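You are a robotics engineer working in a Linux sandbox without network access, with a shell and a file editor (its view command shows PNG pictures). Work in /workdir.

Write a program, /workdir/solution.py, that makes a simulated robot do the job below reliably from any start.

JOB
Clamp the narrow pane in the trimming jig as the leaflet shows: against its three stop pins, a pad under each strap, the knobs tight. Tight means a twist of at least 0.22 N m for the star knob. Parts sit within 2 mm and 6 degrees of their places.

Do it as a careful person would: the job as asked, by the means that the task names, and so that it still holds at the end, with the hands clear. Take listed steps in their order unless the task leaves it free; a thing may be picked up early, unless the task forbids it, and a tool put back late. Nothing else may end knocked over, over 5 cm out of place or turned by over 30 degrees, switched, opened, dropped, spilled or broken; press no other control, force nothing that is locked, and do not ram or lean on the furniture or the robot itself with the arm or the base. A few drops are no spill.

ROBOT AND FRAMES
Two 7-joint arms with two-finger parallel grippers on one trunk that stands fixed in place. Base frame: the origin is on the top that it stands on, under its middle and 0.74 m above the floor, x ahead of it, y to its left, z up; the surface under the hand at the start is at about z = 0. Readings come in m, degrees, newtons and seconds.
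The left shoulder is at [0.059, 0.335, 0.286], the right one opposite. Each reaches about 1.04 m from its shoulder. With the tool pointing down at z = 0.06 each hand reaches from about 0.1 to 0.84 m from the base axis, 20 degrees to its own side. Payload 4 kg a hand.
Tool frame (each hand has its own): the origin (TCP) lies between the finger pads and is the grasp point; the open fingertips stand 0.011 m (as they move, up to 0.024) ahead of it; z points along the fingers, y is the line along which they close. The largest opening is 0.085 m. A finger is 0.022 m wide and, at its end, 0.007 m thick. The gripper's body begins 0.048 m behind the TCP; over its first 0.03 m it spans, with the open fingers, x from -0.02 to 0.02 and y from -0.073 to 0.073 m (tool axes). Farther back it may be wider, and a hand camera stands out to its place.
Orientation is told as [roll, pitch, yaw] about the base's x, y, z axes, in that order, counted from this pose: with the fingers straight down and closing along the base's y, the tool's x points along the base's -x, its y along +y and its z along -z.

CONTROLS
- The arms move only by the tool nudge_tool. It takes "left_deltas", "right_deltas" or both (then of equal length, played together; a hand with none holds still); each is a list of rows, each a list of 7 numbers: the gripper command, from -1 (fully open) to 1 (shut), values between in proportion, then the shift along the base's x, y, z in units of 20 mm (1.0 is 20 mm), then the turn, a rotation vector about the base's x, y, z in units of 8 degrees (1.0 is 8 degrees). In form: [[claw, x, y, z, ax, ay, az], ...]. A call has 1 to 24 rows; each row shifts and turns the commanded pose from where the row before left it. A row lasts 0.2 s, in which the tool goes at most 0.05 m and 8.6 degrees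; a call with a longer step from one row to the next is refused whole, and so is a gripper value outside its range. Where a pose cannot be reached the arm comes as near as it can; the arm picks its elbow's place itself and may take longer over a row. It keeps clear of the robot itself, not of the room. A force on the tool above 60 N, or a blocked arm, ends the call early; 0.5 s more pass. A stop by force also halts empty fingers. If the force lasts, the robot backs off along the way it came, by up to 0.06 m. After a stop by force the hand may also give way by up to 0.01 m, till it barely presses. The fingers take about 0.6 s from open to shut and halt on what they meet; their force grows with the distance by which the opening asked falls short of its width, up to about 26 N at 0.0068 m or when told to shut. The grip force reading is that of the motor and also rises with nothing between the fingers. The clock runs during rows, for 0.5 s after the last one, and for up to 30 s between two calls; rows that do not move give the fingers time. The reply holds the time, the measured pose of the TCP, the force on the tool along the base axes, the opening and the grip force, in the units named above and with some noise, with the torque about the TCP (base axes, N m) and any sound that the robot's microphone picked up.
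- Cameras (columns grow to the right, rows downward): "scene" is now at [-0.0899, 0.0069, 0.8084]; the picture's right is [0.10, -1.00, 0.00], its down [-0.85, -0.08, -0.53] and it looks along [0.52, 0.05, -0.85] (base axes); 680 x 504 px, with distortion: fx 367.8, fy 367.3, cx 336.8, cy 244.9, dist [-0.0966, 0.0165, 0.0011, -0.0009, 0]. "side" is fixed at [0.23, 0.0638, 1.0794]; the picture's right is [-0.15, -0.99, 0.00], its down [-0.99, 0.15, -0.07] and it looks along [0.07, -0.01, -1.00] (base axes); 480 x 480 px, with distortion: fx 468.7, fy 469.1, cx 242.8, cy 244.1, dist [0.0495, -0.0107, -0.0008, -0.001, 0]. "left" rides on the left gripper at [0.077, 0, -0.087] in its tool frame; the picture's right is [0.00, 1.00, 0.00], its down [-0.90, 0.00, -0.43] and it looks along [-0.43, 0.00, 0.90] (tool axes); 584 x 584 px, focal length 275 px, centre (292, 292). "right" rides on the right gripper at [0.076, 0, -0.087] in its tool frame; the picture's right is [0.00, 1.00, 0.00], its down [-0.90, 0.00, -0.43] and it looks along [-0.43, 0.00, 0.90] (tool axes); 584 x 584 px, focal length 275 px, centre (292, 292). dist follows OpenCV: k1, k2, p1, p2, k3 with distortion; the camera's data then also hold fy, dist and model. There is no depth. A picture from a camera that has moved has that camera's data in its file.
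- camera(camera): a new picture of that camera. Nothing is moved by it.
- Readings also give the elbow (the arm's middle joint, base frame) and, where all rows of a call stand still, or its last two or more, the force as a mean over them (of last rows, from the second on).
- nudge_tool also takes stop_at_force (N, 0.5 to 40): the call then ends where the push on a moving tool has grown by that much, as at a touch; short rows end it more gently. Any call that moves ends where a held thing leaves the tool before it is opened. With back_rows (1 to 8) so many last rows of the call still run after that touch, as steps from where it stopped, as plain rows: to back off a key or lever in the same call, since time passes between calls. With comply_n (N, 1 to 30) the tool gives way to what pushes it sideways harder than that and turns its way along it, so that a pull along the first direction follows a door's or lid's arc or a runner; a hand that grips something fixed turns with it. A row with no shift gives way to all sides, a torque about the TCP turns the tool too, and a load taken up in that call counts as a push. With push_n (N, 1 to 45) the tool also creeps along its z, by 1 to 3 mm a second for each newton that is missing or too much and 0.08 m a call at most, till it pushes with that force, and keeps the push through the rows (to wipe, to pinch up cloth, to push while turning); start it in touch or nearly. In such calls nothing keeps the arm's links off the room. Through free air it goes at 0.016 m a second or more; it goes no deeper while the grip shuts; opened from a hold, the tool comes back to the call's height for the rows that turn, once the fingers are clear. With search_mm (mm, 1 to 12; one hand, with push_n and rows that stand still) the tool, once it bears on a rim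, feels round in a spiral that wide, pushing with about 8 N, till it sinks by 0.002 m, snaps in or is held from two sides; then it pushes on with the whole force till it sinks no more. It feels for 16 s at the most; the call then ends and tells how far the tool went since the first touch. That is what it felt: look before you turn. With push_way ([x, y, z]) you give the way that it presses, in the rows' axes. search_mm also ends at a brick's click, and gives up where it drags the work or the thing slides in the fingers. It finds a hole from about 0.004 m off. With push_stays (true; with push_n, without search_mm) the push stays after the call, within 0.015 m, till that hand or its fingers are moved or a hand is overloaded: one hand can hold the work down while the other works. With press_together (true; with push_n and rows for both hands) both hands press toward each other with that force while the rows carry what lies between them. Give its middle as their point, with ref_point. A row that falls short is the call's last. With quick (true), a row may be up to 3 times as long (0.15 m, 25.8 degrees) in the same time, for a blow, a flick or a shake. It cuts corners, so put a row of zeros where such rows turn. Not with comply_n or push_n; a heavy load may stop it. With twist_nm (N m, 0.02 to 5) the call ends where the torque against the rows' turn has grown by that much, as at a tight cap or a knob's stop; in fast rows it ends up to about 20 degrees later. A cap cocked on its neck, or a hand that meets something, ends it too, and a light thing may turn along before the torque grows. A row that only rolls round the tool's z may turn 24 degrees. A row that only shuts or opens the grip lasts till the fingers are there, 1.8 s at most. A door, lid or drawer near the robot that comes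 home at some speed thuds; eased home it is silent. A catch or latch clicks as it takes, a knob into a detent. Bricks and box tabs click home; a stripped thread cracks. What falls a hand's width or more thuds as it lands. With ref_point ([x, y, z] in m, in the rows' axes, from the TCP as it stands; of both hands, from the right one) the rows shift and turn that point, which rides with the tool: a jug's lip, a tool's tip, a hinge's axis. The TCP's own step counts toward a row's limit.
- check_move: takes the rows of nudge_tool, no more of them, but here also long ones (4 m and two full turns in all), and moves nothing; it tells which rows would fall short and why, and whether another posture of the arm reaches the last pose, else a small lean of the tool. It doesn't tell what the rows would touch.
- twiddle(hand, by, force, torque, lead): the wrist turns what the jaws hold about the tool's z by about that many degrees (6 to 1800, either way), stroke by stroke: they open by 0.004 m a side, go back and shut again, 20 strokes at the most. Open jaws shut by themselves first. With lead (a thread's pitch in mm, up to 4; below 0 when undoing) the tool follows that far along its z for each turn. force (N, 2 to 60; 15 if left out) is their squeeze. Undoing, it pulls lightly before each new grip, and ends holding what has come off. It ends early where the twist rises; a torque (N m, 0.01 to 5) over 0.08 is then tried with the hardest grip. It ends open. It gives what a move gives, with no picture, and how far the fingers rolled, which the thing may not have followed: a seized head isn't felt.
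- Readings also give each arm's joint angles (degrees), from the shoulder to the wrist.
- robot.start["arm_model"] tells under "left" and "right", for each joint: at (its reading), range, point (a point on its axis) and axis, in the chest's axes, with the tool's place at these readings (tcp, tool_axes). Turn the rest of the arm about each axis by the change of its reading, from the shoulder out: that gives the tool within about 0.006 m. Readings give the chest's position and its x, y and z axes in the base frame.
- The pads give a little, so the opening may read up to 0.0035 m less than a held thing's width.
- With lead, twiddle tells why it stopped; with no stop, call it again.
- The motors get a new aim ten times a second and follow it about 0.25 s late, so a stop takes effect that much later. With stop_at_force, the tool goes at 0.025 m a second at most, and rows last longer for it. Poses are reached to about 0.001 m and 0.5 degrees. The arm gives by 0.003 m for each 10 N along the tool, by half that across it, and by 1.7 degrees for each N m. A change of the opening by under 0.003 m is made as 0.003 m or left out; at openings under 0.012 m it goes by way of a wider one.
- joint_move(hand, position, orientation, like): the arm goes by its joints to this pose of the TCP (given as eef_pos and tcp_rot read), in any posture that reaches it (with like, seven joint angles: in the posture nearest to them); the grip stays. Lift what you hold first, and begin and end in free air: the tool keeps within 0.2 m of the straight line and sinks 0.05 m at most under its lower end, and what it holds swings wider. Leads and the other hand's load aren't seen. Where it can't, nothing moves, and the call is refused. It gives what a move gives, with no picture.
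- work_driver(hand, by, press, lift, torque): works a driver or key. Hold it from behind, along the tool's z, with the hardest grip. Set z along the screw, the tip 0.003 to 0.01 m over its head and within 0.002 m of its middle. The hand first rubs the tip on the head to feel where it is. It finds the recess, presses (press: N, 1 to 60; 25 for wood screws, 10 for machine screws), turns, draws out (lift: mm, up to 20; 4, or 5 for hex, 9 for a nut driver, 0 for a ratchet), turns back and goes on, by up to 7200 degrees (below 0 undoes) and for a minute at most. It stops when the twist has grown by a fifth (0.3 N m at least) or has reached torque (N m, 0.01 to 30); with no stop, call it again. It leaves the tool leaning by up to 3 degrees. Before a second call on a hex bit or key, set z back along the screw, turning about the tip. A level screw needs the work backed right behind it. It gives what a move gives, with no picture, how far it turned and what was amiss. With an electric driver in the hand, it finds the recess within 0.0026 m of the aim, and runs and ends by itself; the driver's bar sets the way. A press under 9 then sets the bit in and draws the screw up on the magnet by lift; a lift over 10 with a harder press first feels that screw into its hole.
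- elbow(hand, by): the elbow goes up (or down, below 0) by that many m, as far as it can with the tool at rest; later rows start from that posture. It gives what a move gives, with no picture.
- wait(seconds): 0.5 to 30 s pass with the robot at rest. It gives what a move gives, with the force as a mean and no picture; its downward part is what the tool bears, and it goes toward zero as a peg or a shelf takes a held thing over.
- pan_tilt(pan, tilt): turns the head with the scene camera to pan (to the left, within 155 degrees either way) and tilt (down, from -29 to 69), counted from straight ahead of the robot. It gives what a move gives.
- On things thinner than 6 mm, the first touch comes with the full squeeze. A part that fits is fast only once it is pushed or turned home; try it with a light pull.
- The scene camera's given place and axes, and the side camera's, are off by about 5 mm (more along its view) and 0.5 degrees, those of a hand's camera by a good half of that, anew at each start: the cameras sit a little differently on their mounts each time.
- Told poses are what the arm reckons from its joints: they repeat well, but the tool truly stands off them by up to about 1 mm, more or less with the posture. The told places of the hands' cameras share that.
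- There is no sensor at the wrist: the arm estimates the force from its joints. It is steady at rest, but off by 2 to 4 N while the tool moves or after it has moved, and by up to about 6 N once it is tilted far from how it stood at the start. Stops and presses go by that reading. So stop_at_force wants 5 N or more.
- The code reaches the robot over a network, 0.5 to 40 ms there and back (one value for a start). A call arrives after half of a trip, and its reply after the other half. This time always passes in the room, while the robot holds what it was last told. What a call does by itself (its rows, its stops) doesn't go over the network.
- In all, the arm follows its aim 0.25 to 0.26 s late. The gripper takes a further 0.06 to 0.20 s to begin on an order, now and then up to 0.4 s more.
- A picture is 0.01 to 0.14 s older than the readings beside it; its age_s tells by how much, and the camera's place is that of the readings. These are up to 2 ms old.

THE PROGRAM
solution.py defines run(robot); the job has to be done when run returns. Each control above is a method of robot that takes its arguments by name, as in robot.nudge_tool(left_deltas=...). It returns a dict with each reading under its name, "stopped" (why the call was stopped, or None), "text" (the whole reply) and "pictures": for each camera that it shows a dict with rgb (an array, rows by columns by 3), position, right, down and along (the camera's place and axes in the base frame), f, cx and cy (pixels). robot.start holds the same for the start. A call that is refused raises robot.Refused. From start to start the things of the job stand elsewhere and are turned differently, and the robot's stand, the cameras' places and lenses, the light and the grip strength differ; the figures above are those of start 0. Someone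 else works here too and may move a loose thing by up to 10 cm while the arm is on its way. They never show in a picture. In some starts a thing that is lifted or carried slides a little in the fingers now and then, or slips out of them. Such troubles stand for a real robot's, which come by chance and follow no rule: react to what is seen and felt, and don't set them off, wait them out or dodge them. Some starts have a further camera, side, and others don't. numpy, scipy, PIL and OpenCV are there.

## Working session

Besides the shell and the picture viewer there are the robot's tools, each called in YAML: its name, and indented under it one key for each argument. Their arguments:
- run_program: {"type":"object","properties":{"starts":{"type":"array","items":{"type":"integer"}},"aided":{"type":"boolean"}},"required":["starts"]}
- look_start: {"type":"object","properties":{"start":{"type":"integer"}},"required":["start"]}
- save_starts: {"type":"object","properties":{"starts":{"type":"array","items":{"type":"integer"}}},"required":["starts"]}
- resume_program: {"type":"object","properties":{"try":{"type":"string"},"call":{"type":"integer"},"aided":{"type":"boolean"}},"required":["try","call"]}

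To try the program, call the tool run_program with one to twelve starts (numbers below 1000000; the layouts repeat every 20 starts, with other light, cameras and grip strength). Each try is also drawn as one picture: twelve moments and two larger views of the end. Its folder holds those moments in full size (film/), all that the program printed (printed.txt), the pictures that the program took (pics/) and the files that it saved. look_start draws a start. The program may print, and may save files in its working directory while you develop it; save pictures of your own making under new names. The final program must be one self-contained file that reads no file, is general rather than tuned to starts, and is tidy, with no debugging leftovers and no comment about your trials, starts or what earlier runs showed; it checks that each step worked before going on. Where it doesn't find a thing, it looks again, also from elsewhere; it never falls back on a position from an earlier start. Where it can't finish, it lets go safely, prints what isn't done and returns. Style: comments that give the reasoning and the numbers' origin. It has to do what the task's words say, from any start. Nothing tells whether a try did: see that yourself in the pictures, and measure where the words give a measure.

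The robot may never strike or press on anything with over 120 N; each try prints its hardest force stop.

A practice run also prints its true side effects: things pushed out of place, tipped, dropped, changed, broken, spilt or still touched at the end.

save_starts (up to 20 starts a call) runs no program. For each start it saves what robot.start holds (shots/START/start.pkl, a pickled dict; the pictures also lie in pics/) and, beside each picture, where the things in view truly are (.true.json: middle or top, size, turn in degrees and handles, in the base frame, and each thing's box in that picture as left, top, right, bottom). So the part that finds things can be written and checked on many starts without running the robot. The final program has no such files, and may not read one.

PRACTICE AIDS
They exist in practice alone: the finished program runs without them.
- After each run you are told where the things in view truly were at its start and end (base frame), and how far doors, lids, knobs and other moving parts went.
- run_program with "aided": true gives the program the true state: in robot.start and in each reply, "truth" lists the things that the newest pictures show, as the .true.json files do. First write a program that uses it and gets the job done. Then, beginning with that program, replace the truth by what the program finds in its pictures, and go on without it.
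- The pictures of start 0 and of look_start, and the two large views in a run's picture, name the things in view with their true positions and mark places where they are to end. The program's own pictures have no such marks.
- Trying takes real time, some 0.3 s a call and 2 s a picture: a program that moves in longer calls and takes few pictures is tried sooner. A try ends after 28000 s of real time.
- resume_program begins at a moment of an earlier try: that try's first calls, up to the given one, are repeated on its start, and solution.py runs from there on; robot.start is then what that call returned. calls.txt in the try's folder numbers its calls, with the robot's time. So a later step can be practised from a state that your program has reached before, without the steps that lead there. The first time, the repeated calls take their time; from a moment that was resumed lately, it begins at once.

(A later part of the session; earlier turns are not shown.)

```bash
cd /workdir && cat dev/p3_view.py
```

```text
# ----------------------------------------------------------------------------
# Seeing.  Colour says roughly where a part is; its edges then say exactly.
# ----------------------------------------------------------------------------
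class View:
    """A picture with the pose of its camera and the solids that stand in its way."""

    def __init__(self, picture, blockers=()):
        self.rgb = np.asarray(picture["rgb"])[:, :, :3].astype(np.float32)
        self.frame = pose(1000 * np.array(picture["position"]))
        self.frame[:3, :3] = Rotation.from_matrix(
            np.array([picture["right"], picture["down"], picture["along"]], float).T).as_matrix()
        self.focal = np.array([picture["f"], picture.get("fy", picture["f"])], float)
        self.centre = np.array([picture["cx"], picture["cy"]], float) - 0.5
        self.dist = np.array(picture.get("dist", np.zeros(5)), float)
        self.blockers = list(blockers)
        self.smooth = cv2.GaussianBlur(self.rgb, (0, 0), 0.7)
        self._maps = {}

    @property
    def eye(self):
        return self.frame[:3, 3]

    def pixels(self, local):
        """Pixels of points given in the camera's frame."""
        xy = local[..., :2] / np.maximum(local[..., 2:], 1e-3)
        if self.dist.any():
            k1, k2, p1, p2, k3 = self.dist[:5]
            x, y = np.clip(xy[..., 0], -1.5, 1.5), np.clip(xy[..., 1], -1.5, 1.5)
            r2 = x * x + y * y
            gain = 1 + r2 * (k1 + r2 * (k2 + r2 * k3))
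            xy = np.stack([x * gain + 2 * p1 * x * y + p2 * (r2 + 2 * x * x),
                           y * gain + 2 * p2 * x * y + p1 * (r2 + 2 * y * y)], -1)
        return np.clip(xy * self.focal + self.centre, -9999, 9999)

    def project(self, points):
        return self.pixels(apply(inv(self.frame), points))

    def on_plane(self, uv, z):
        """Where the sight lines of pixels meet the level plane at height z."""
        lens = np.array([[self.focal[0], 0, self.centre[0]], [0, self.focal[1], self.centre[1]], [0, 0, 1]])
        xy = cv2.undistortPoints(np.array(uv, float).reshape(-1, 1, 2), lens, self.dist).reshape(-1, 2)
        ways = np.c_[xy, np.ones(len(xy))] @ self.frame[:3, :3].T
        return self.eye + ways * ((z - self.eye[2]) / np.minimum(ways[:, 2], -1e-3))[:, None]

    def inside(self, uv, margin=3):
        return ((uv >= margin) & (uv < np.array(self.rgb.shape[1::-1]) - 1 - margin)).all(-1)

    def sees(self, points, others=()):
        ok = self.inside(self.project(points))
        for solid in self.blockers:
            ok &= ~solid.hides(points, self.eye, 0.3)
        for solid in others:
            ok &= ~solid.hides(points, self.eye, -0.3)
        return ok

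    def colours(self, uv):
        uv = np.asarray(uv, np.float32)
        grid = uv.reshape(len(uv), -1, 2)
        out = cv2.remap(self.smooth, grid[..., 0], grid[..., 1], cv2.INTER_LINEAR, borderMode=cv2.BORDER_REPLICATE)
        return out.reshape(*uv.shape[:-1], 3)

    def covered(self, solids):
        """The pixels that solids cover."""
        mask = np.zeros(self.rgb.shape[:2], np.uint8)
        for solid in solids:
            local = apply(inv(self.frame), solid.wire)
            if (local[:, 2] > 5).sum() > 2:
                cv2.fillConvexPoly(mask, cv2.convexHull(self.pixels(local[local[:, 2] > 5]).round().astype(np.int32)), 1)
        return mask > 0

    def sample(self, image, points, outside):
        """The image's values where points fall."""
        uv = self.project(points)
        ok = self.inside(uv, 0)
        at = np.where(ok[..., None], uv + 0.5, 0).astype(int)
        return np.where(ok, image[at[..., 1], at[..., 0]], outside)

    def tints(self):
        """Each pixel's colour relative to the wood (see Kind), and the wood's pixels."""
        log = np.log(self.smooth + 8)
        a, b, light = log[..., 0] - log[..., 1], log[..., 1] - log[..., 2], log[..., 1]
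        wood = (a > 0.08) & (a < 0.45) & (b > 0.15) & (b < 0.55) & (light > 3.8)
        for width in (0.1, 0.06):
            if wood.sum() > 500:
                a, b = a - np.median(a[wood]), b - np.median(b[wood])
                wood = (np.abs(a) < width) & (np.abs(b) < width)
        # The light falls off across the bench, so brightness is judged against the wood nearby.
        level = np.median(light[wood]) if wood.any() else np.median(light)
        share, total = (cv2.GaussianBlur(cv2.resize(image.astype(np.float32), None, fx=0.25, fy=0.25,
                                                    interpolation=cv2.INTER_AREA), (0, 0), 7)
                        for image in (wood, wood * (light - level)))
        return a, b, light - level - cv2.resize(total / (share + 0.01), light.shape[::-1]), wood

    def edge_maps(self, blur):
        """For twelve directions, how surely (0 to 1) an edge runs across each pixel."""
        if blur not in self._maps:
            image = np.log(cv2.GaussianBlur(self.rgb, (0, 0), 1.0) + DARK)
            gx, gy = (cv2.Sobel(image, cv2.CV_32F, a, b, scale=0.125) for a, b in ((1, 0), (0, 1)))
            xx, xy, yy = (gx * gx).mean(2), (gx * gy).mean(2), (gy * gy).mean(2)
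            maps = []
            for a in np.arange(12) * np.pi / 12:
                c, s = np.float32(np.cos(a)), np.float32(np.sin(a))
                across = c * c * xx + 2 * c * s * xy + s * s * yy
                strength = np.maximum(across - 3 * (xx + yy - across), 0)
                sure = strength / (strength + FAINT ** 2)
                maps.append(cv2.GaussianBlur(sure, (0, 0), blur) if blur else sure)
            self._maps[blur] = np.array(maps, np.float16)
        return self._maps[blur]


DARK = 25.0    # grey levels added before taking ratios, so that grain in the dark isn't an edge
FAINT = 0.025  # relative change per pixel at which an edge is half believed; grain gives about 0.008


class Trace:
    """The visible edge points of a shape in a view, each matched to an edge of the picture."""

    def __init__(self, view, shape, T, others=()):
        self.view, self.shape = view, shape
        eye = apply(inv(T), view.eye)
        points, ways, facing = shape.edges(eye)
        keep = np.flatnonzero(facing)
        for solid in shape.solids:
            keep = keep[~solid.hides(points[keep], eye, -0.3)]
        self.possible = shape.rows[keep, 12].sum()
        self.keep = keep[view.sees(apply(T, points[keep]), others)]
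        self.points, self.ways, self.weight = points[self.keep], ways[self.keep], shape.rows[self.keep, 12]
        self.uv = view.project(apply(T, self.points))
        self.run = unit(view.project(apply(T, self.points + 0.1 * self.ways)) - self.uv)
        self.normal = self.run[:, ::-1] * (1, -1)

    def match(self, reach):
        """Pick the likeliest edge along each normal, within about reach pixels."""
        self.offset, self.trust = np.zeros((2, len(self.keep)))
        if len(self.keep):
            steps = np.arange(-2 * int(2 * reach + 2), 2 * int(2 * reach + 2) + 1) * 0.5
            line = self.uv[:, None] + steps[:, None] * self.normal[:, None]
            profile = sum(self.view.colours(line + k * self.run[:, None]) for k in (-1.2, 0, 1.2)) / 3
            slope = np.sqrt(((profile[:, 2:] - profile[:, :-2]) ** 2).mean(2))
            before, at, after = slope[:, :-2], slope[:, 1:-1], slope[:, 2:]
            strength = at / (profile[:, 2:-2].mean(2) + DARK)
            sure = strength ** 2 / (strength ** 2 + FAINT ** 2) * ((at >= before) & (at > after))
            where = steps[2:-2] + 0.25 * (after - before) / np.maximum(2 * at - before - after, 1e-6) * (sure > 0)
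            best = (sure * strength ** 0.3 * np.exp(-0.5 * (where / reach) ** 2)).argmax(1)
            rows = np.arange(len(best))
            self.offset, self.trust = where[rows, best], sure[rows, best]
        self.found = self.uv + self.offset[:, None] * self.normal
        return self

    def misfit(self, camera_from_shape, points=None):
        local = apply(camera_from_shape, self.points if points is None else points)
        return ((self.view.pixels(local) - self.found) * self.normal).sum(1)

    def agreement(self):
        """The weight of the points that lie on an edge of the picture."""
        return float((self.weight * self.trust * np.exp(-0.5 * (self.offset / 0.8) ** 2)).sum())


def robust_step(misfit, weight, x, spread, scale):
    """Gauss-Newton on misfit(x) (pixels) with Cauchy weights; spread is the prior's width about 0."""
    base = misfit(x)
    jacobian = np.stack([(misfit(x + 1e-3 * e) - base) / 1e-3 for e in np.eye(len(x))], 1)
    prior = np.diag(1 / np.asarray(spread, float) ** 2)
    step = np.zeros(len(x))
    for _ in range(4):
        w = weight / (1 + ((base + jacobian @ step) / scale) ** 2)
        step = -np.linalg.solve(jacobian.T @ (jacobian * w[:, None]) + prior, jacobian.T @ (w * base) + prior @ x)
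    return x + step


LEVEL = (10, 10, 0, 0, 0, 20)  # how a part that lies on a known level may differ from a guess


def fit(views, shape, T, spread=LEVEL, frame=None, others=(), reaches=(3, 2, 1.2, 1)):
    """Move a shape till its edges lie on those of the pictures.  spread is how far it
    may well go along and about the axes of frame (the base's axes at the shape, if left
    out).  Returns the pose and the share of its visible edges that the pictures confirm."""
    frame = pose(T[:3, 3]) if frame is None else frame
    start, x = inv(frame) @ T, np.zeros(6)

    def at(x):
        return frame @ pose(x[:3], x[3:]) @ start

    for reach in reaches:
        traces = [Trace(view, shape, at(x), others).match(reach) for view in views]
        cameras = [inv(view.frame) for view in views]
        x = robust_step(lambda x: np.concatenate([t.misfit(c @ at(x)) for t, c in zip(traces, cameras)]),
                        np.concatenate([t.weight * t.trust for t in traces]), x,
                        np.maximum(spread, 1e-4), reach / 2)
    traces = [Trace(view, shape, at(x), others).match(1) for view in views]
    # A shape that is mostly hidden isn't confirmed by the little that shows.
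    return at(x), min(t.agreement() / max(t.weight.sum(), 0.4 * t.possible, 1) * shape.likeness(t.view, at(x)) for t in traces)


def best_move(view, shape, T, moves, others=(), blur=1.5):
    """Of many small moves (4x4, in the base frame), the pose whose edges suit the picture best."""
    trace = Trace(view, shape, T, others)
    some = slice(None, None, len(trace.keep) // 120 + 1)
    if len(trace.keep) < 8:
        return T, 0.0
    to_camera = inv(view.frame) @ np.asarray(moves) @ T
    uv, ahead = (view.pixels(np.einsum("mij,nj->mni", to_camera[:, :3, :3], points[some]) + to_camera[:, None, :3, 3])
                 for points in (trace.points, trace.points + 0.1 * trace.ways))
    way = np.round(np.arctan2(uv[..., 0] - ahead[..., 0], ahead[..., 1] - uv[..., 1]) * 12 / np.pi).astype(int) % 12
    ok = view.inside(uv, 0)
    at = np.where(ok[..., None], uv + 0.5, 0).astype(int)
    scores = (view.edge_maps(blur)[way, at[..., 1], at[..., 0]] * ok) @ trace.weight[some] / trace.weight[some].sum()
    return moves[scores.argmax()] @ T, float(scores.max())


def plane_moves(frame, xs, ys, turns):
    """Shifts along a frame's x and y with turns about its z, each given as (how far, in what steps)."""
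    x, y, turn = (v.ravel() for v in np.meshgrid(
        *(np.linspace(-far, far, 2 * int(np.ceil(far / step)) + 1) for far, step in (xs, ys, turns))))
    moves = np.tile(np.eye(4), (len(x), 1, 1))
    moves[:, :3, :3], moves[:, 0, 3], moves[:, 1, 3] = axis_turns(turn, "z"), x, y
    return frame @ moves @ inv(frame)


def best_patches(view, mask, places, yaws, inner, outer, apart, least, ground=False):
    """Ground frames where the inner points fall on the mask (0 to 1) and the outer ones
    on wood or other ground, best first and at least apart from each other."""
    if not len(places):
        return []
    a, b, light, _ = view.tints
    bare = (a + b > -0.2) & (a < 0.15) & (light < 0.2) | ground
    beside = np.where(mask > 0, mask, np.where(bare, 0, 0.7))
    scores = []
    for yaw in yaws:
        turn = flat(0, 0, 0, yaw)
        hit, miss = (view.sample(image, places[:, None] + apply(turn, points), 0.4).mean(1)
                     for image, points in ((mask, inner), (beside, outer)))
        scores.append(hit - miss)
    best, yaw = np.max(scores, 0), np.asarray(yaws)[np.argmax(scores, 0)]
    found = []
    while best.max() > least and len(found) < 8:
        top = best.argmax()
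        # Small round things score alike over a few places; the middle of those is meant.
        near = np.linalg.norm(places - places[top], axis=1)
        alike = (near < 0.5 * apart) & (best > best[top] - 0.03)
        found.append((flat(*places[alike].mean(0), yaw[top]), best[top]))
        best[near < apart] = -1
    return found


def patch(half, z, margin):
    """Points within a level rectangle, and round it at a margin."""
    counts = np.clip(np.round(half / 4), 3, 9).astype(int)
    inner = corners(*(np.linspace(-1, 1, n) * max(h - 3, 0.7 * h) for h, n in zip(half, counts)), (z,))
    outer = corners(*(np.linspace(-1, 1, n + 1) * (h + margin) for h, n in zip(half, counts)), (z,))
    return inner, outer[(np.abs(outer[:, :2]) > half + margin - 0.01).any(1)]


def bench_places(step):
    """The part of the bench that the arms can reach."""
    return np.stack(np.meshgrid(np.arange(0.0, 760, step), np.arange(-850.0, 850, step), [0.0]), -1).reshape(-1, 3)


def find_jig(view):
    """The jig is the one large grey patch with wood all round it; its edges tell front from back."""
    a, b, light, wood = view.tints
    mask = np.where(view.covered(view.blockers), 0.4, (a + b < -0.3) & (light < 0.3))
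    places = bench_places(8)
    places = places[view.sample(mask, places, 0) > 0.5]
    best = None, 0.0
    for ground, _ in best_patches(view, mask, places, np.arange(-90, 90, 6), *patch(np.array([85, 125]), PLATE, 14), 100, 0.5)[:2]:
        for yaw in (0, 180):
            T = ground @ flat(0, 0, 0, yaw) @ flat(-10, 0, PLATE)
            T, _ = best_move(view, JIG, T, plane_moves(T, (15, 2.5), (15, 2.5), (6, 1.5)))
            best = max(best, fit([view], JIG, T, (10, 10, 5, 0, 0, 10)), key=lambda found: found[1])
    return best[0] if best[1] > 0.4 else None


def find_leaflet(view):
    """The leaflet is the white sheet that rises from the wood behind the work."""
    a, b, light, wood = view.tints
    hidden = view.covered(view.blockers)
    mask = np.where(hidden, 0.4, np.where(wood, 0.0, np.where((light > 0.1) & (a + b < -0.2), 1.0, 0.6)))
    slope = np.array([0.5, 0, 0.866])
    along = np.linspace(-200, 200, 13)
    inner = np.array([y * EY + 10 * slope for y in along] + [y * EY + s * slope for y in (-200, 200) for s in range(30, 200, 25)])
    outer = np.array([y * EY - 14 * EX for y in along] + [y * EY + s * slope for y in (-228, 228) for s in range(10, 130, 20)])
    places = bench_places(8)
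    places = places[(places[:, 0] > 300) & (view.sample(mask, places + 10 * slope, 0) > 0.9)]
    for T, _ in best_patches(view, mask, places, np.arange(-40, 41, 2.5), inner, outer, 400, 0.4)[:1]:
        T, _ = best_move(view, LEAFLET, T, plane_moves(T, (12, 3), (18, 3), (3, 1)))
        return fit([view], LEAFLET, T)[0]
    return None


def find_clutter(view, known):
    """Solids round the blue things (tape roll, tape measure) that share the bench."""
    a, b, light, _ = view.tints
    blue = ((b < -0.65) & ~view.covered(view.blockers + known)).astype(np.uint8)
    count, _, stats, centres = cv2.connectedComponentsWithStats(cv2.dilate(blue, np.ones((5, 5), np.uint8)))
    spots = [view.on_plane(centres[k], 25)[0] for k in range(1, count) if stats[k, cv2.CC_STAT_AREA] > 60]
    return [Solid(np.vstack([ring(62, z, spot, 12) for z in (0, 70)]), 10.0) for spot in spots if 250 < spot[0] < 900]


def bare_plate(view, top):
    """Which of the pixels of the plate's top show nothing on it.  It is bluer than a strap by 0.1
    or more, and keeps its hue within 0.03; the pane is green, with a darker frame and glints."""
    a, b, light, _ = view.tints
    if not top.any():
        return top
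    return top & (np.abs(a - np.median(a[top])) + np.abs(b - np.median(b[top])) < 0.055) & (np.abs(light) < 0.5)


class Thing:
    """A part where it was last seen, how well its edges and its colour fitted, and from how far.
    One that leans on others is askew; rest is then the nearest way of lying."""

    def __init__(self, kind, rest, T, quality, distance, askew=False):
        self.kind, self.rest, self.T, self.quality, self.distance = kind, rest, T, quality, distance
        self.askew, self.score = askew, 0.0

    @property
    def ground(self):
        return self.T @ inv(self.rest.T)

    @property
    def middle(self):
        return apply(self.ground, (0, 0, self.rest.height))

    @property
    def solids(self):
        return self.kind.shape.placed(self.T)

    def refit(self, views, others, up=0.0):
        """Fit it to more pictures, within its way of lying, and up to so far above or below."""
        spread = (5, 5, 5, 5, 5, 5) if self.askew else (5, 5, up, 0, 0, 10 * bool(self.rest.period))
        self.T, self.quality = fit(views, self.kind.shape, self.T, spread, pose(self.middle), others)


def right_way_up(strap, views, others):
    """A strap as it was taken to lie, or else turned over, whichever suits its nose in some close pictures."""
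    def likeness(thing):
        traces = [Trace(view, NOSE, thing.T, others).match(1) for view in views]
        return sum(trace.agreement() for trace in traces) / max(sum(trace.weight.sum() for trace in traces), 1)

    T = strap.T @ pose((0, 0, 11.9), (180, 0, 0))
    turned = Thing(STRAP, STRAP.nearest_rest(T), T, 0.0, 0.0, strap.askew)
    turned.refit(views, others, 0.5)
    print("      nose", round(likeness(strap), 2), round(likeness(turned), 2))  # dev
    return turned if likeness(turned) > likeness(strap) + 0.03 else strap


def on_sight_line(view, point, z):
    return view.eye + (point - view.eye) * (z - view.eye[2]) / (point[2] - view.eye[2])


def patch_moves(ground, rest, step):
    """The moves to try about a patch of colour.  Shadows and the fingers shift it, most of all along a long part."""
    xs, ys = ((max(5, half / 3), step) for half in rest.half)
    return plane_moves(ground, xs, ys, (9 * bool(rest.period), np.degrees(step / rest.half.max())))


def start_yaws(kind, rest, yaw, step):
    """The patch of an oblong part tells its direction, but for half a turn."""
    return yaw + np.arange(0, rest.period, 180) if kind.rests[0].period >= 180 else np.arange(0, rest.period or 1, step)


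def fit_lying(view, kind, rest, middle, yaw, others, floor):
    """Fit a part, lying in one way, whose coloured bulk is seen towards the point middle."""
    middle = on_sight_line(view, middle, floor + rest.height)
    distance = norm(middle - view.eye)
    step = max(0.8, 1.2 * distance / view.focal[0])  # about a pixel
    grounds = [flat(*middle[:2], floor, turn) for turn in start_yaws(kind, rest, yaw, 18)]
    tries = sorted((best_move(view, kind.shape, ground @ rest.T, patch_moves(ground, rest, step), others, 1.0)
                    for ground in grounds), key=lambda found: -found[1])
    spread = (10, 10, 0, 0, 0, 20 * bool(rest.period))
    fits = [fit([view], kind.shape, T, spread, pose(middle), others, (2, 1.2, 1)) for T, _ in tries[:2 + len(tries) // 5]]
    thing = Thing(kind, rest, *max(fits, key=lambda found: found[1]), distance)
    if any(solid.gap(thing.middle) < -5 for solid in others):
        thing.quality = 0.0  # it has only borrowed the edges of what it lies inside
    return thing


TILTS = np.vstack([np.zeros(3), ring(14, 0, count=6), ring(30, 0, count=12)[1::2]])


def fit_askew(view, kind, middle, yaw, others):
    """The fits of a part that may lean on others: in any attitude, at any height on the sight line."""
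    middle = on_sight_line(view, middle, 30)
    distance, tries = norm(middle - view.eye), []
    lifts = np.array([pose(on_sight_line(view, middle, z) - middle) for z in (15, 30, 45, 60)])
    for rest in kind.rests:
        for turn in start_yaws(kind, rest, yaw, 24):
            frame = flat(*middle, turn)
            moves = (lifts[:, None] @ patch_moves(frame, rest, (2.5 + rest.half.max() / 30) * distance / view.focal[0])).reshape(-1, 4, 4)
            tries += [best_move(view, kind.shape, frame @ pose(turn=tilt) @ raised(rest.T, -rest.height), moves, blur=2.0) for tilt in TILTS]
    things = []
    for T, _ in sorted(tries, key=lambda found: -found[1])[:14]:
        for reaches in ((5, 3, 2), (2, 1.2, 1)):
            T, quality = fit([view], kind.shape, T, (15,) * 6, pose(on_sight_line(view, middle, T[2, 3])), others, reaches)
        if not kind.rests[0].period:  # a round part is spun like one that lies on its side
            T = T @ flat(0, 0, 0, heading(-T[2]))
        thing = Thing(kind, kind.nearest_rest(T), T, quality, distance, True)
        # It can neither float nor sink into anything; one picture tells the height within some 5 mm.
        if abs(min(clearance(thing.solids, others, 9), *(solid.low[2] for solid in thing.solids))) < 6:
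            things.append(thing)
    return things


def find_parts(view, kind, taken, ground, bare, others, floors, askew):
    """The parts of a kind that a picture shows.  The pixels in taken are accounted for, those in
    ground show something that a part may lie on, and those in bare show that none does; others
    are the solids of all else, and floors(kind, rest, point) gives the heights on which a part
    may lie there.  With askew, a part that fits poorly is also tried leaning on others."""
    a, b, light, wood = view.tints
    seen = kind.tint(a, b, light) & ~bare
    bench = np.zeros(wood.shape, np.uint8)
    solid_wood = cv2.findNonZero(cv2.erode(wood.astype(np.uint8), np.ones((7, 7), np.uint8)) | ground)
    if solid_wood is not None:
        cv2.fillConvexPoly(bench, cv2.convexHull(solid_wood), 1)
    mask = np.where(taken, 0.4, seen).astype(np.float32) * bench
    upright = kind.rests[0]
    places = bench_places(3 if upright.half.max() < 30 else 5)
    places = places[np.linalg.norm((places - view.eye)[:, :2], axis=1) < 1.25 * view.eye[2]]
    near = cv2.dilate((seen & ~taken).astype(np.uint8), np.ones((5, 5), np.uint8)) & bench
    places = places[view.sample(near, places + upright.height * EZ, 0) > 0]
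    # What shows against the jig or the block is looked for at their height, on the same sight line.
    sights = view.eye - places - upright.height * EZ
    places += sights * (PLATE / sights[:, 2] * view.sample(ground, places + upright.height * EZ, 0))[:, None]
    yaws = np.arange(0, 180, 7.5 if upright.half.max() > 30 else 15) if upright.period >= 180 else [0]
    things = []
    for place, score in best_patches(view, mask, places, yaws, *patch(upright.half, upright.height, 8),
                                     1.6 * upright.half.min(), 0.3 if askew else 0.45, ground):
        middle, yaw = apply(place, upright.height * EZ), heading(place[:, 0])
        if any(view.sample(view.covered(thing.solids), middle, False) for thing in things if thing.quality > 0.6):
            continue
        options = []
        for rest in kind.rests:
            options += [fit_lying(view, kind, rest, middle, yaw, others, floor) for floor in floors(kind, rest, middle)]
            # Parts mostly lie upright; other ways are tried only where that fits poorly.
            if max(thing.quality for thing in options) > 0.8:
                break
        else:
            if askew and min(solid.gap(middle) for solid in others) < norm(upright.half) + 12:
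                options += fit_askew(view, kind, middle, yaw, others)
        best = max(options, key=lambda thing: thing.quality + 0.08 * (thing.rest is upright) - 0.1 * thing.askew)
        best.score = score
        things.append(best)
    return things
```

```bash
cd /workdir && cat dev/p2_models.py; cat dev/stress.py dev/p9_dev.py
```

```text
# ----------------------------------------------------------------------------
# The kit.  Sizes are those of the jig and its parts, measured on the real things;
# the places are those of the leaflet's view from above.  The jig's frame has its
# origin on the plate under the middle of the clamped pane, x towards the studs.
# ----------------------------------------------------------------------------
PLATE = 20.0                                        # height of the plate over the bench
HOLES = [(0.0, 84.3), (-36.3, 50.0), (-36.3, -50.0)]  # pane's half size + pin's radius + 0.3
STUDS = [(44.0, 45.0), (44.0, -45.0)]
STUD_TOP = 47.0
SHANK = 14.0                                        # length of a pin's shank
GLASS = 7.5                                         # the glass's top over the pane's underside
HEEL = GLASS + 12.0                                 # pad's top, level with the heel blocks' seats
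STRAP_TOP = HEEL + 12.0
THREAD = STUD_TOP - 6.0                             # a knob drops this far before its thread takes
PITCH = 1.25                                        # M8


def jig_shape():
    shape = Shape(4.0)
    shape.body(corners((-75, 95), (-125, 125), (-PLATE, 0)), foot=0.05)
    shape.loop(rectangle(-69.9, -58.1, -34.9, 34.9, 0))  # name plate
    shape.fill(corners((-69.9, -58.1), (-34.9, 34.9), (-1, 0)))
    for hole in HOLES:
        shape.circle(5.0, 0, hole, count=16)
        shape.circle(8.4, 0, hole)                       # bush
    for bolt in itertools.product((-61, 81), (-111, 111)):
        shape.fill(ring(9.5, 0, bolt, 8), ring(9.5, 7, bolt, 8))
    shape.spacing = 2.5
    for stud in STUDS:
        y = stud[1]
        shape.fill(ring(3.8, 0, stud, 12), ring(3.8, STUD_TOP, stud, 12))
        shape.flank(3.7, 0, STUD_TOP, stud)
        shape.fill(corners((66, 88), (y - 17, y + 17), (0, HEEL)))
        for x, out in ((66.1, -EX), (88, EX)):
            shape.line((x, y - 12, HEEL), (x, y + 12, HEEL), out, EZ, 0.5)
            shape.line((x, y - 17, 0), (x, y + 17, 0), out, out, 0.5)
        for side in (-1, 1):                             # cheeks of the heel block
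            wall = y + side * 16.9
            shape.fill(corners((66, 88), (wall, wall - side * 4), (0, 26)))
            shape.line((66, wall, 26), (88, wall, 26), side * EY, EZ)
            shape.line((66, wall, 0), (88, wall, 0), side * EY, side * EY, 0.5)
            for x, out in ((66.1, -EX), (88, EX)):
                shape.line((x, wall, 0), (x, wall, 26), out, side * EY)
    return shape


def pin_shape():
    """Origin at the shank's end.  The bare shank mirrors the bench, so it counts less."""
    shape = Shape(1.4)
    shape.fill(ring(9, SHANK, count=16), ring(9, 33, count=16), ring(8, 34, count=16))
    shape.fill(ring(4.7, 0, count=8), ring(4.7, SHANK, count=8))
    shape.flank(8.8, SHANK, 33)
    shape.circle(8.8, 33.1, wall=True, count=36, outline=True)
    shape.circle(8.8, SHANK + 0.4, face=-EZ, wall=True, count=36)
    shape.flank(4.7, 1, SHANK, weight=0.5)
    shape.circle(4.5, 0.5, face=-EZ, wall=True, weight=0.2)
    shape.likeness = pin_likeness
    return shape


def pin_likeness(view, T):
    """The edges of a pin's head fit either way round.  Its top, though, is plain red, while
    its steel shank glints: its brightness varies by some 0.6 (as a logarithm) across it,
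    that of bare ground by 0.1."""
    red = PIN.tint(*view.tints[:3])
    sight = unit(view.eye - apply(T, (0, 0, 24)))
    if T[:3, 2] @ sight > 0.45:
        points = apply(T, np.vstack([ring(radius, 34, count=8) for radius in (2, 5)]))
        share = ((view.sample(red, points, True) | ~view.sees(points)).mean() - 0.55) / 0.3
    else:
        across = np.outer(np.linspace(-4.5, 4.5, 13), unit(np.cross(T[:3, 2], sight)))
        points = apply(T, np.outer((2, 4, 6, 8), EZ))[:, None] + across
        glint = np.ptp(np.log(view.colours(view.project(points))[..., 2] + DARK), axis=1)
        share = (np.median(glint * ~view.sample(red, points, False).all(1)) - 0.1) / 0.2
    return 0.6 + 0.4 * np.clip(share, 0, 1)


def pane_shape():
    shape = Shape(3.0)
    shape.body(corners((-27, 27), (-75, 75), (0, 10.2)))
    shape.loop(rectangle(-21, 21, -69, 69, 10.2), weight=0.7)
    return shape


def pad_shape():
    shape = Shape(1.5)
    shape.body(corners((-13.95, 13.95), (-19.95, 19.95), (0.1, 11.8)))
    return shape


def strap_shape():
    """Origin under the hole, x towards the heel; the nose tapers from above."""
    shape = Shape(2.0)
    profile = [(-52.9, 0), (39.9, 0), (39.9, 11.9), (-30.0, 11.9), (-52.9, 4.5)]
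    shape.body([(x, y, z) for x, z in profile for y in (-10.95, 10.95)])
    shape.circle(4.6, 11.9, count=32)
    shape.circle(4.6, 0, face=-EZ, count=32)
    return shape


def nose_shape():
    """The edges at the strap's tip, which alone tell its top from its underside."""
    shape = strap_shape()
    shape.rows = shape.rows[shape.rows[:, 0] < -40]
    shape.rows[:, 12] = 1
    return shape


def knob_shape():
    """Origin under the hub, a lobe along x."""
    shape = Shape(2.0)
    a = np.arange(72) * np.pi / 36
    radius = 15.9 + 1.65 * np.cos(6 * a) + 0.15 * np.cos(12 * a)
    star = np.c_[radius * np.cos(a), radius * np.sin(a), 0 * a]
    ways = np.roll(star, -1, 0) - np.roll(star, 1, 0)
    for z, face in ((21.2, EZ), (9.2, -EZ)):
        shape.add(star + z * EZ, ways, face, unit(np.cross(ways, EZ)), 1.0, outline=True)
    shape.circle(4.1, 22.0, count=32)
    shape.circle(4.1, 0.0, face=-EZ)
    shape.circle(10.3, 0.0, face=-EZ, wall=True, count=32)
    shape.flank(10.3, 0, 9, weight=0.5)
    for k in range(3):
        bar = [(x * k_, y * m, z) for x, y in ((17.3, 1.5), (12.2, 7)) for k_ in (-1, 1) for m in (-1, 1) for z in (9.2, 21.2)]
        shape.fill(apply(flat(0, 0, 0, 60 * k), bar))
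    shape.fill(ring(10.3, 0, count=12), ring(10.3, 9, count=12))
    return shape


def knob_tint(a, b, light):
    """Orange patches, filled out to take in the steel hub of a knob that lies upside down."""
    orange = ((a > 0.16) & (a < 0.56) & (b > a - 0.3)).astype(np.uint8)
    patches = cv2.morphologyEx(orange, cv2.MORPH_OPEN, np.ones((3, 3), np.uint8))
    for outline in cv2.findContours(patches, cv2.RETR_EXTERNAL, cv2.CHAIN_APPROX_SIMPLE)[0]:
        cv2.fillConvexPoly(orange, cv2.convexHull(outline), 1)
    return orange > 0


def block_shape():
    shape = Shape(4.0)
    shape.body(corners((-22, 22), (-75, 75), (0, 20)))
    for y in BLOCK_HOLES:
        shape.circle(5.0, 20, (0, y), count=12)
    return shape


def leaflet_shape():
    """An A3 sheet on an easel, leaning back by 30 degrees; origin at the middle of its foot."""
    shape = Shape(12.0)
    shape.solids.append(Solid([(x, y, z) for x, z in ((0, 0), (193, 0), (160, 265), (153, 265))
                               for y in (-212, 212)], 12.0))
    sheet = np.array([(0, -212, 1), (0, 212, 1), (153, 212, 265), (153, -212, 265)], float)
    for a, b in zip(sheet, np.roll(sheet, 1, 0)):
        shape.line(a, b, unit((-265, 0, 153)), unit((-265, 0, 153)))
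    return shape


BLOCK_HOLES = (-50.0, 0.0, 50.0)
JIG, LEAFLET, NOSE = jig_shape(), leaflet_shape(), nose_shape()
PLATE_TOP = Solid(corners((-73, 93), (-123, 123), (-0.1, 0)))


class Rest:
    """A way in which a part can lie.  T takes the part to a frame on the ground under
    its coloured bulk, whose half sizes are half; period is its symmetry about the vertical."""

    def __init__(self, name, turn, middle, half, period):
        self.name, self.half, self.period = name, np.array(half[:2], float), period
        self.height = half[2]
        self.T = flat(0, 0, self.height) @ pose(turn=turn) @ pose(-np.array(middle, float))


# A way to hold a part: a point of it and an axis along which the jaws close there, its width,
# how far the fingertips reach down past the point, and a cost for the less sure ways.
Grip = collections.namedtuple("Grip", "point axis width bite cost")


class Kind:
    """A kind of part.  tint(a, b, light) picks its pixels from their red-green ratio,
    green-blue ratio and brightness, each as a logarithm relative to the bench's wood,
    which takes out the light and the camera's cast; grey parts can't be told from the
    jig that way.  Where one grip can't turn a part upright, it is put down in an attitude
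    (a rotation vector) from which it is toppling upright, or in which it stays halfway."""

    def __init__(self, name, shape, tint, rests, grips=(), toppling=(), halfway=(), grey=False):
        self.name, self.shape, self.tint, self.rests = name, shape, tint, rests
        self.grips, self.toppling, self.halfway, self.grey = grips, toppling, halfway, grey

    def nearest_rest(self, T):
        return max(self.rests, key=lambda rest: T[2, :3] @ rest.T[2, :3])


SPOKES = ring(1, 0, count=12)
PIN = Kind(
    "stop pin", pin_shape(), lambda a, b, light: a > 0.52,
    [Rest("upright", (0, 0, 0), (0, 0, 24), (9, 9, 24), 0),
     Rest("on its side", (0, 90, 0), (0, 0, 24), (10, 9, 9), 360),
     Rest("upside down", (180, 0, 0), (0, 0, 24), (9, 9, 10), 0)],
    # The higher grip keeps a leaning finger's corner off the plate.
    [Grip((0, 0, z), axis, 18, 7.5, cost) for z, cost in ((24, 0), (28, 1)) for axis in SPOKES[:6]]
    # By its ends, it can be taken from beside a wall.
    + [Grip((0, y, 17), EZ, 34, 7.5, 3) for y in (-5, 5)],
    halfway=90 * SPOKES)
PANE = Kind(
    "pane", pane_shape(), lambda a, b, light: (a + b < -0.25) | (light < -0.7),
    [Rest("upright", (0, 0, 0), (0, 0, 7), (27, 75, 7), 180)],
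    [Grip((0, y, 6), EX, 54, 4, abs(y) / 10) for y in (0, -22, 22, -45, 45)], grey=True)
PAD = Kind(
    "pad", pad_shape(), lambda a, b, light: (light > 0.15) & (a + b > -0.36) & (a + b < -0.1),
    [Rest("upright", (0, 0, 0), (0, 0, 11), (14, 20, 11), 180),
     Rest("on its side", (0, 90, 0), (-13, 0, 6), (6, 20, 27), 180),
     Rest("on end", (90, 0, 0), (0, 19, 6), (14, 6, 39), 180)],
    # Shallow, so that the fingertips stay over the pane's frame; off the middle, they miss the pins.
    [Grip((0, y, 6), EX, 28, 1.5, abs(y) / 30) for y in (0, -9, 9)] + [Grip((0, 0, 6), EY, 40, 1.5, 2)],
    toppling=45 * SPOKES[::3])
STRAP = Kind(
    "strap", strap_shape(), lambda a, b, light: (a + b < -0.27) & (light < 0.45),
    [Rest("upright", (0, 0, 0), (-6.5, 0, 10), (46.5, 11, 10), 360),
     Rest("upside down", (180, 0, 0), (-6.5, 0, 2), (46.5, 11, 10), 360),
     Rest("on its side", (90, 0, 0), (-6.5, 9, 6), (46.5, 6, 20), 360),
     Rest("on its side", (-90, 0, 0), (-6.5, -9, 6), (46.5, 6, 20), 360)],
    [Grip((x, 0, 6), EY, 22, 4, abs(x + 3) / 10) for x in (-3, -22, 22)] + [Grip((-3, 0, 6), EZ, 12, -1, 0)],
    # It topples upright from a roll under 61 degrees, and from a pitch under 82.
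    toppling=[(50, 0, 0), (-50, 0, 0), (0, 70, 0), (0, -70, 0)], grey=True)
KNOB = Kind(
    "star knob", knob_shape(), knob_tint,
    [Rest("upright", (0, 0, 0), (0, 0, 18), (14, 14, 18), 60),
     Rest("upside down", (180, 0, 0), (0, 0, 14), (14, 14, 8), 60),
     Rest("leaning", (0, 53, 0), (0, 0, 16), (14, 14, 18), 360),
     Rest("leaning", (53, 0, 0), (0, 0, 16), (14, 14, 18), 360),
     Rest("on its side", (0, 90, 0), (0, 0, 15), (6, 15, 17.2), 360),
     Rest("on its side", (90, 0, 0), (0, 0, 15), (15, 6, 17.2), 360)],
    # Every other axis runs between the lobes, where each finger bears on two of them.
    [Grip((0, 0, 15.5), SPOKES[k], 34.4, 7, 1 - k % 2) for k in range(6)],
    halfway=90 * SPOKES)
BLOCK = Kind(
    "pin block", block_shape(), lambda a, b, light: (light > 0.17) & (a + b < -0.3),
    [Rest("upright", (0, 0, 0), (0, 0, 19), (22, 75, 19), 180)], grey=True)
KINDS = (BLOCK, PANE, PIN, KNOB, PAD, STRAP)


# ----------------------------------------------------------------------------
# The robot's own body, from its description and from pictures of it.
# ----------------------------------------------------------------------------
OPEN = 85.0


def tip_reach(opening):
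    """How far the fingertips stand ahead of the TCP: they swing on 57 mm links."""
    return np.sqrt(57.15 ** 2 - (opening / 2 - 5.1) ** 2) - 32.6


@functools.lru_cache(None)
def finger_solids(opening):
    tip, y = tip_reach(opening), opening / 2
    links = [(11.0, [(y, tip), (y + 7, tip), (y, tip - 38), (y + 7, tip - 38)]),
             (7.5, [(y + 7, tip - 3), (y + 11.5, tip - 9), (y + 15, tip - 40), (y + 7, tip - 40)]),
             (19.5, [(y + 1, tip - 39), (y + 14, tip - 39), (y + 14, tip - 48), (6, -85), (22, -85)]),
             (14.0, [(y + 13, tip - 39), (y + 31, tip - 43), (y + 32, tip - 54), (66, -90), (30, -90)])]
    return [Solid([(k * x, side * y, z) for y, z in outline for k in (-1, 1)])
            for x, outline in links for side in (-1, 1)]


PALM = Solid(np.vstack([corners((-20, 20), (-30, 30), (-48,)), ring(38, -75, count=12), ring(38, -85, count=12)]), 6.0)
WRIST = [Solid(np.vstack([ring(40, -85, count=12), ring(48, -160, count=12), ring(48, -310, count=12)]), 15.0),
         Solid(corners((35, 96), (-22, 22), (-114, -80)), 10.0),    # hand camera
         Solid(corners((-56, -30), (-24, 24), (-116, -75)), 10.0),  # box opposite it
         Solid(corners((35, 76), (-49, 49), (-168, -124)), 12.0)]   # the wrist's sensor head
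TRUNK = [Solid(np.vstack([ring(62, 0, count=12), ring(62, 95, count=12)]), 15.0),
         Solid(corners((-110, 100), (-27, 27), (70, 122)), 15.0),
         rod(np.array([-10.0, 0, 110]), np.array([-150.0, 0, 520]), 30)]


def hand_solids(opening):
    return finger_solids(int(round(opening))) + [PALM] + WRIST


# ---- stress: drop loads on purpose (practice only) ----
_go = Ways.go
_drops = collections.Counter()
_rng = None
STRESS = dict(p=0.5, most=1, modes=['lift', 'lift', 'way', 'way', 'jig', 'tumble', 'tumble'])
def go(self, hand, target, joints):
    global _rng
    b = self.bench
    if _rng is None: _rng = np.random.default_rng(int(abs(b.robot.start['left_eef_pos'][0] * 1e4 + b.robot.start['right_eef_pos'][1] * 1e6)))
    start = hand.tool
    if hand.load and b.on_jig(target[:3, 3]) and norm((start - target)[:2, 3]) > 60:
        key = hand.load.kind.name, sum(s.thing is not None for s in b.seats)
        _drops[key] += 1
        if _drops[key] <= STRESS['most'] and _rng.random() < STRESS['p']:
            mode = _rng.choice(STRESS['modes'])
            way = unit((target - start)[:3, 3] * (1, 1, 0)); v = _rng.uniform(0.3, 1.2)
            try:
                if mode == 'jig':
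                    _go(self, hand, target, joints)
                    back = -way * _rng.uniform(20, 150) + np.r_[_rng.normal(0, 12, 2), 0]
                    hand.glide(pose(back - 30 * way) @ hand.aim @ flat(0, 0, 0, _rng.uniform(-25, 25)))
                elif mode == 'lift':
                    v = _rng.uniform(0, 0.3)
                else:
                    place = start[:3, 3] + _rng.uniform(0.1, 0.6) * (target - start)[:3, 3]; place[2] = max(place[2], 95)
                    _go(self, *self.overhead([hand], place))
                    if mode == 'tumble':
                        hand.glide(raised(hand.aim, 30) @ pose(turn=(_rng.uniform(-35, 35), _rng.uniform(-40, 50), 0)))
            except (Trouble, b.robot.Refused) as e:
                print('      stress skipped', e)
                if not hand.load: raise
                return _go(self, hand, target, joints)
            name = hand.load.kind.name
            print('DROP', mode, name, hand.tool[:3, 3].round())
            claw = 1 - 2 * (hand.width + 14) / OPEN
            rows = [[1.0, *map(float, way * v), 0, 0, 0]] + [[float(claw), *map(float, way * v), 0, 0, 0]] * 3
            hand.load = None
            hand.call('nudge_tool', **{hand.side + '_deltas': rows})
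            hand.aim = hand.tool; hand.asked = hand.opening
            raise Trouble(f'DROPPED {name}')
    _go(self, hand, target, joints)
Ways.go = go


# ---- development only ----
import pickle, time
_run = run
_print = print
_out = []
def print(*a):
    line = ' '.join(map(str, a)); _out.append(line)
    if line.startswith(('Trouble', 'Not done', 'The pane', 'real')): _print(line[:90])
class Recorder:
    def __init__(s, robot):
        s.r, s.start, s.Refused, s.log, s.last, s.n = robot, robot.start, robot.Refused, [], dict(robot.start), 0
        s.trail = []
    def __getattr__(s, name):
        def call(**kw):
            s.n += 1
            r = getattr(s.r, name)(**kw)
            s.last.update(r)
            if name != 'camera': s.trail.append((s.n, name, {k: (np.round(np.sum(v, 0), 2).tolist() if k.endswith('deltas') else v) for k, v in kw.items()}, r['text'][:900]))
            if name == 'camera' and 'truth' in r: s.last['truth_of'] = r['truth']
            if name == 'camera':
                s.log.append(dict(n=s.n, cam=kw['camera'], read={k: v for k, v in s.last.items() if k not in ('pictures', 'text', 'arm_model')}))
                print('      [pic %d call %d]' % (len(s.log) - 1, s.n))
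            return r
        return call
def run(robot):
    np.set_printoptions(suppress=True, linewidth=200)
    rec = Recorder(robot); t0 = time.time(); c0 = time.process_time()
    try: _run(rec)
    finally:
        pickle.dump(dict(log=rec.log, arm_model=robot.start.get('arm_model')), open('log.pkl', 'wb'))
        open('trail.txt', 'w').write(''.join('## %d %s %s\n%s\n' % t for t in rec.trail))
        open('dev.txt', 'w').write('\n'.join(_out) + '\n')
        print('real %.0f cpu %.0f' % (time.time() - t0, time.process_time() - c0))
```

```bash
cd /workdir && grep -n -v '^      \(jig\|\[pic\|cal\)' runs/019_start1001/dev.txt | cut -c1-260 | sed -n 1,400p | grep -n -i -B12 -A12 'other way up' | head -150
```

```text
(no output)
```

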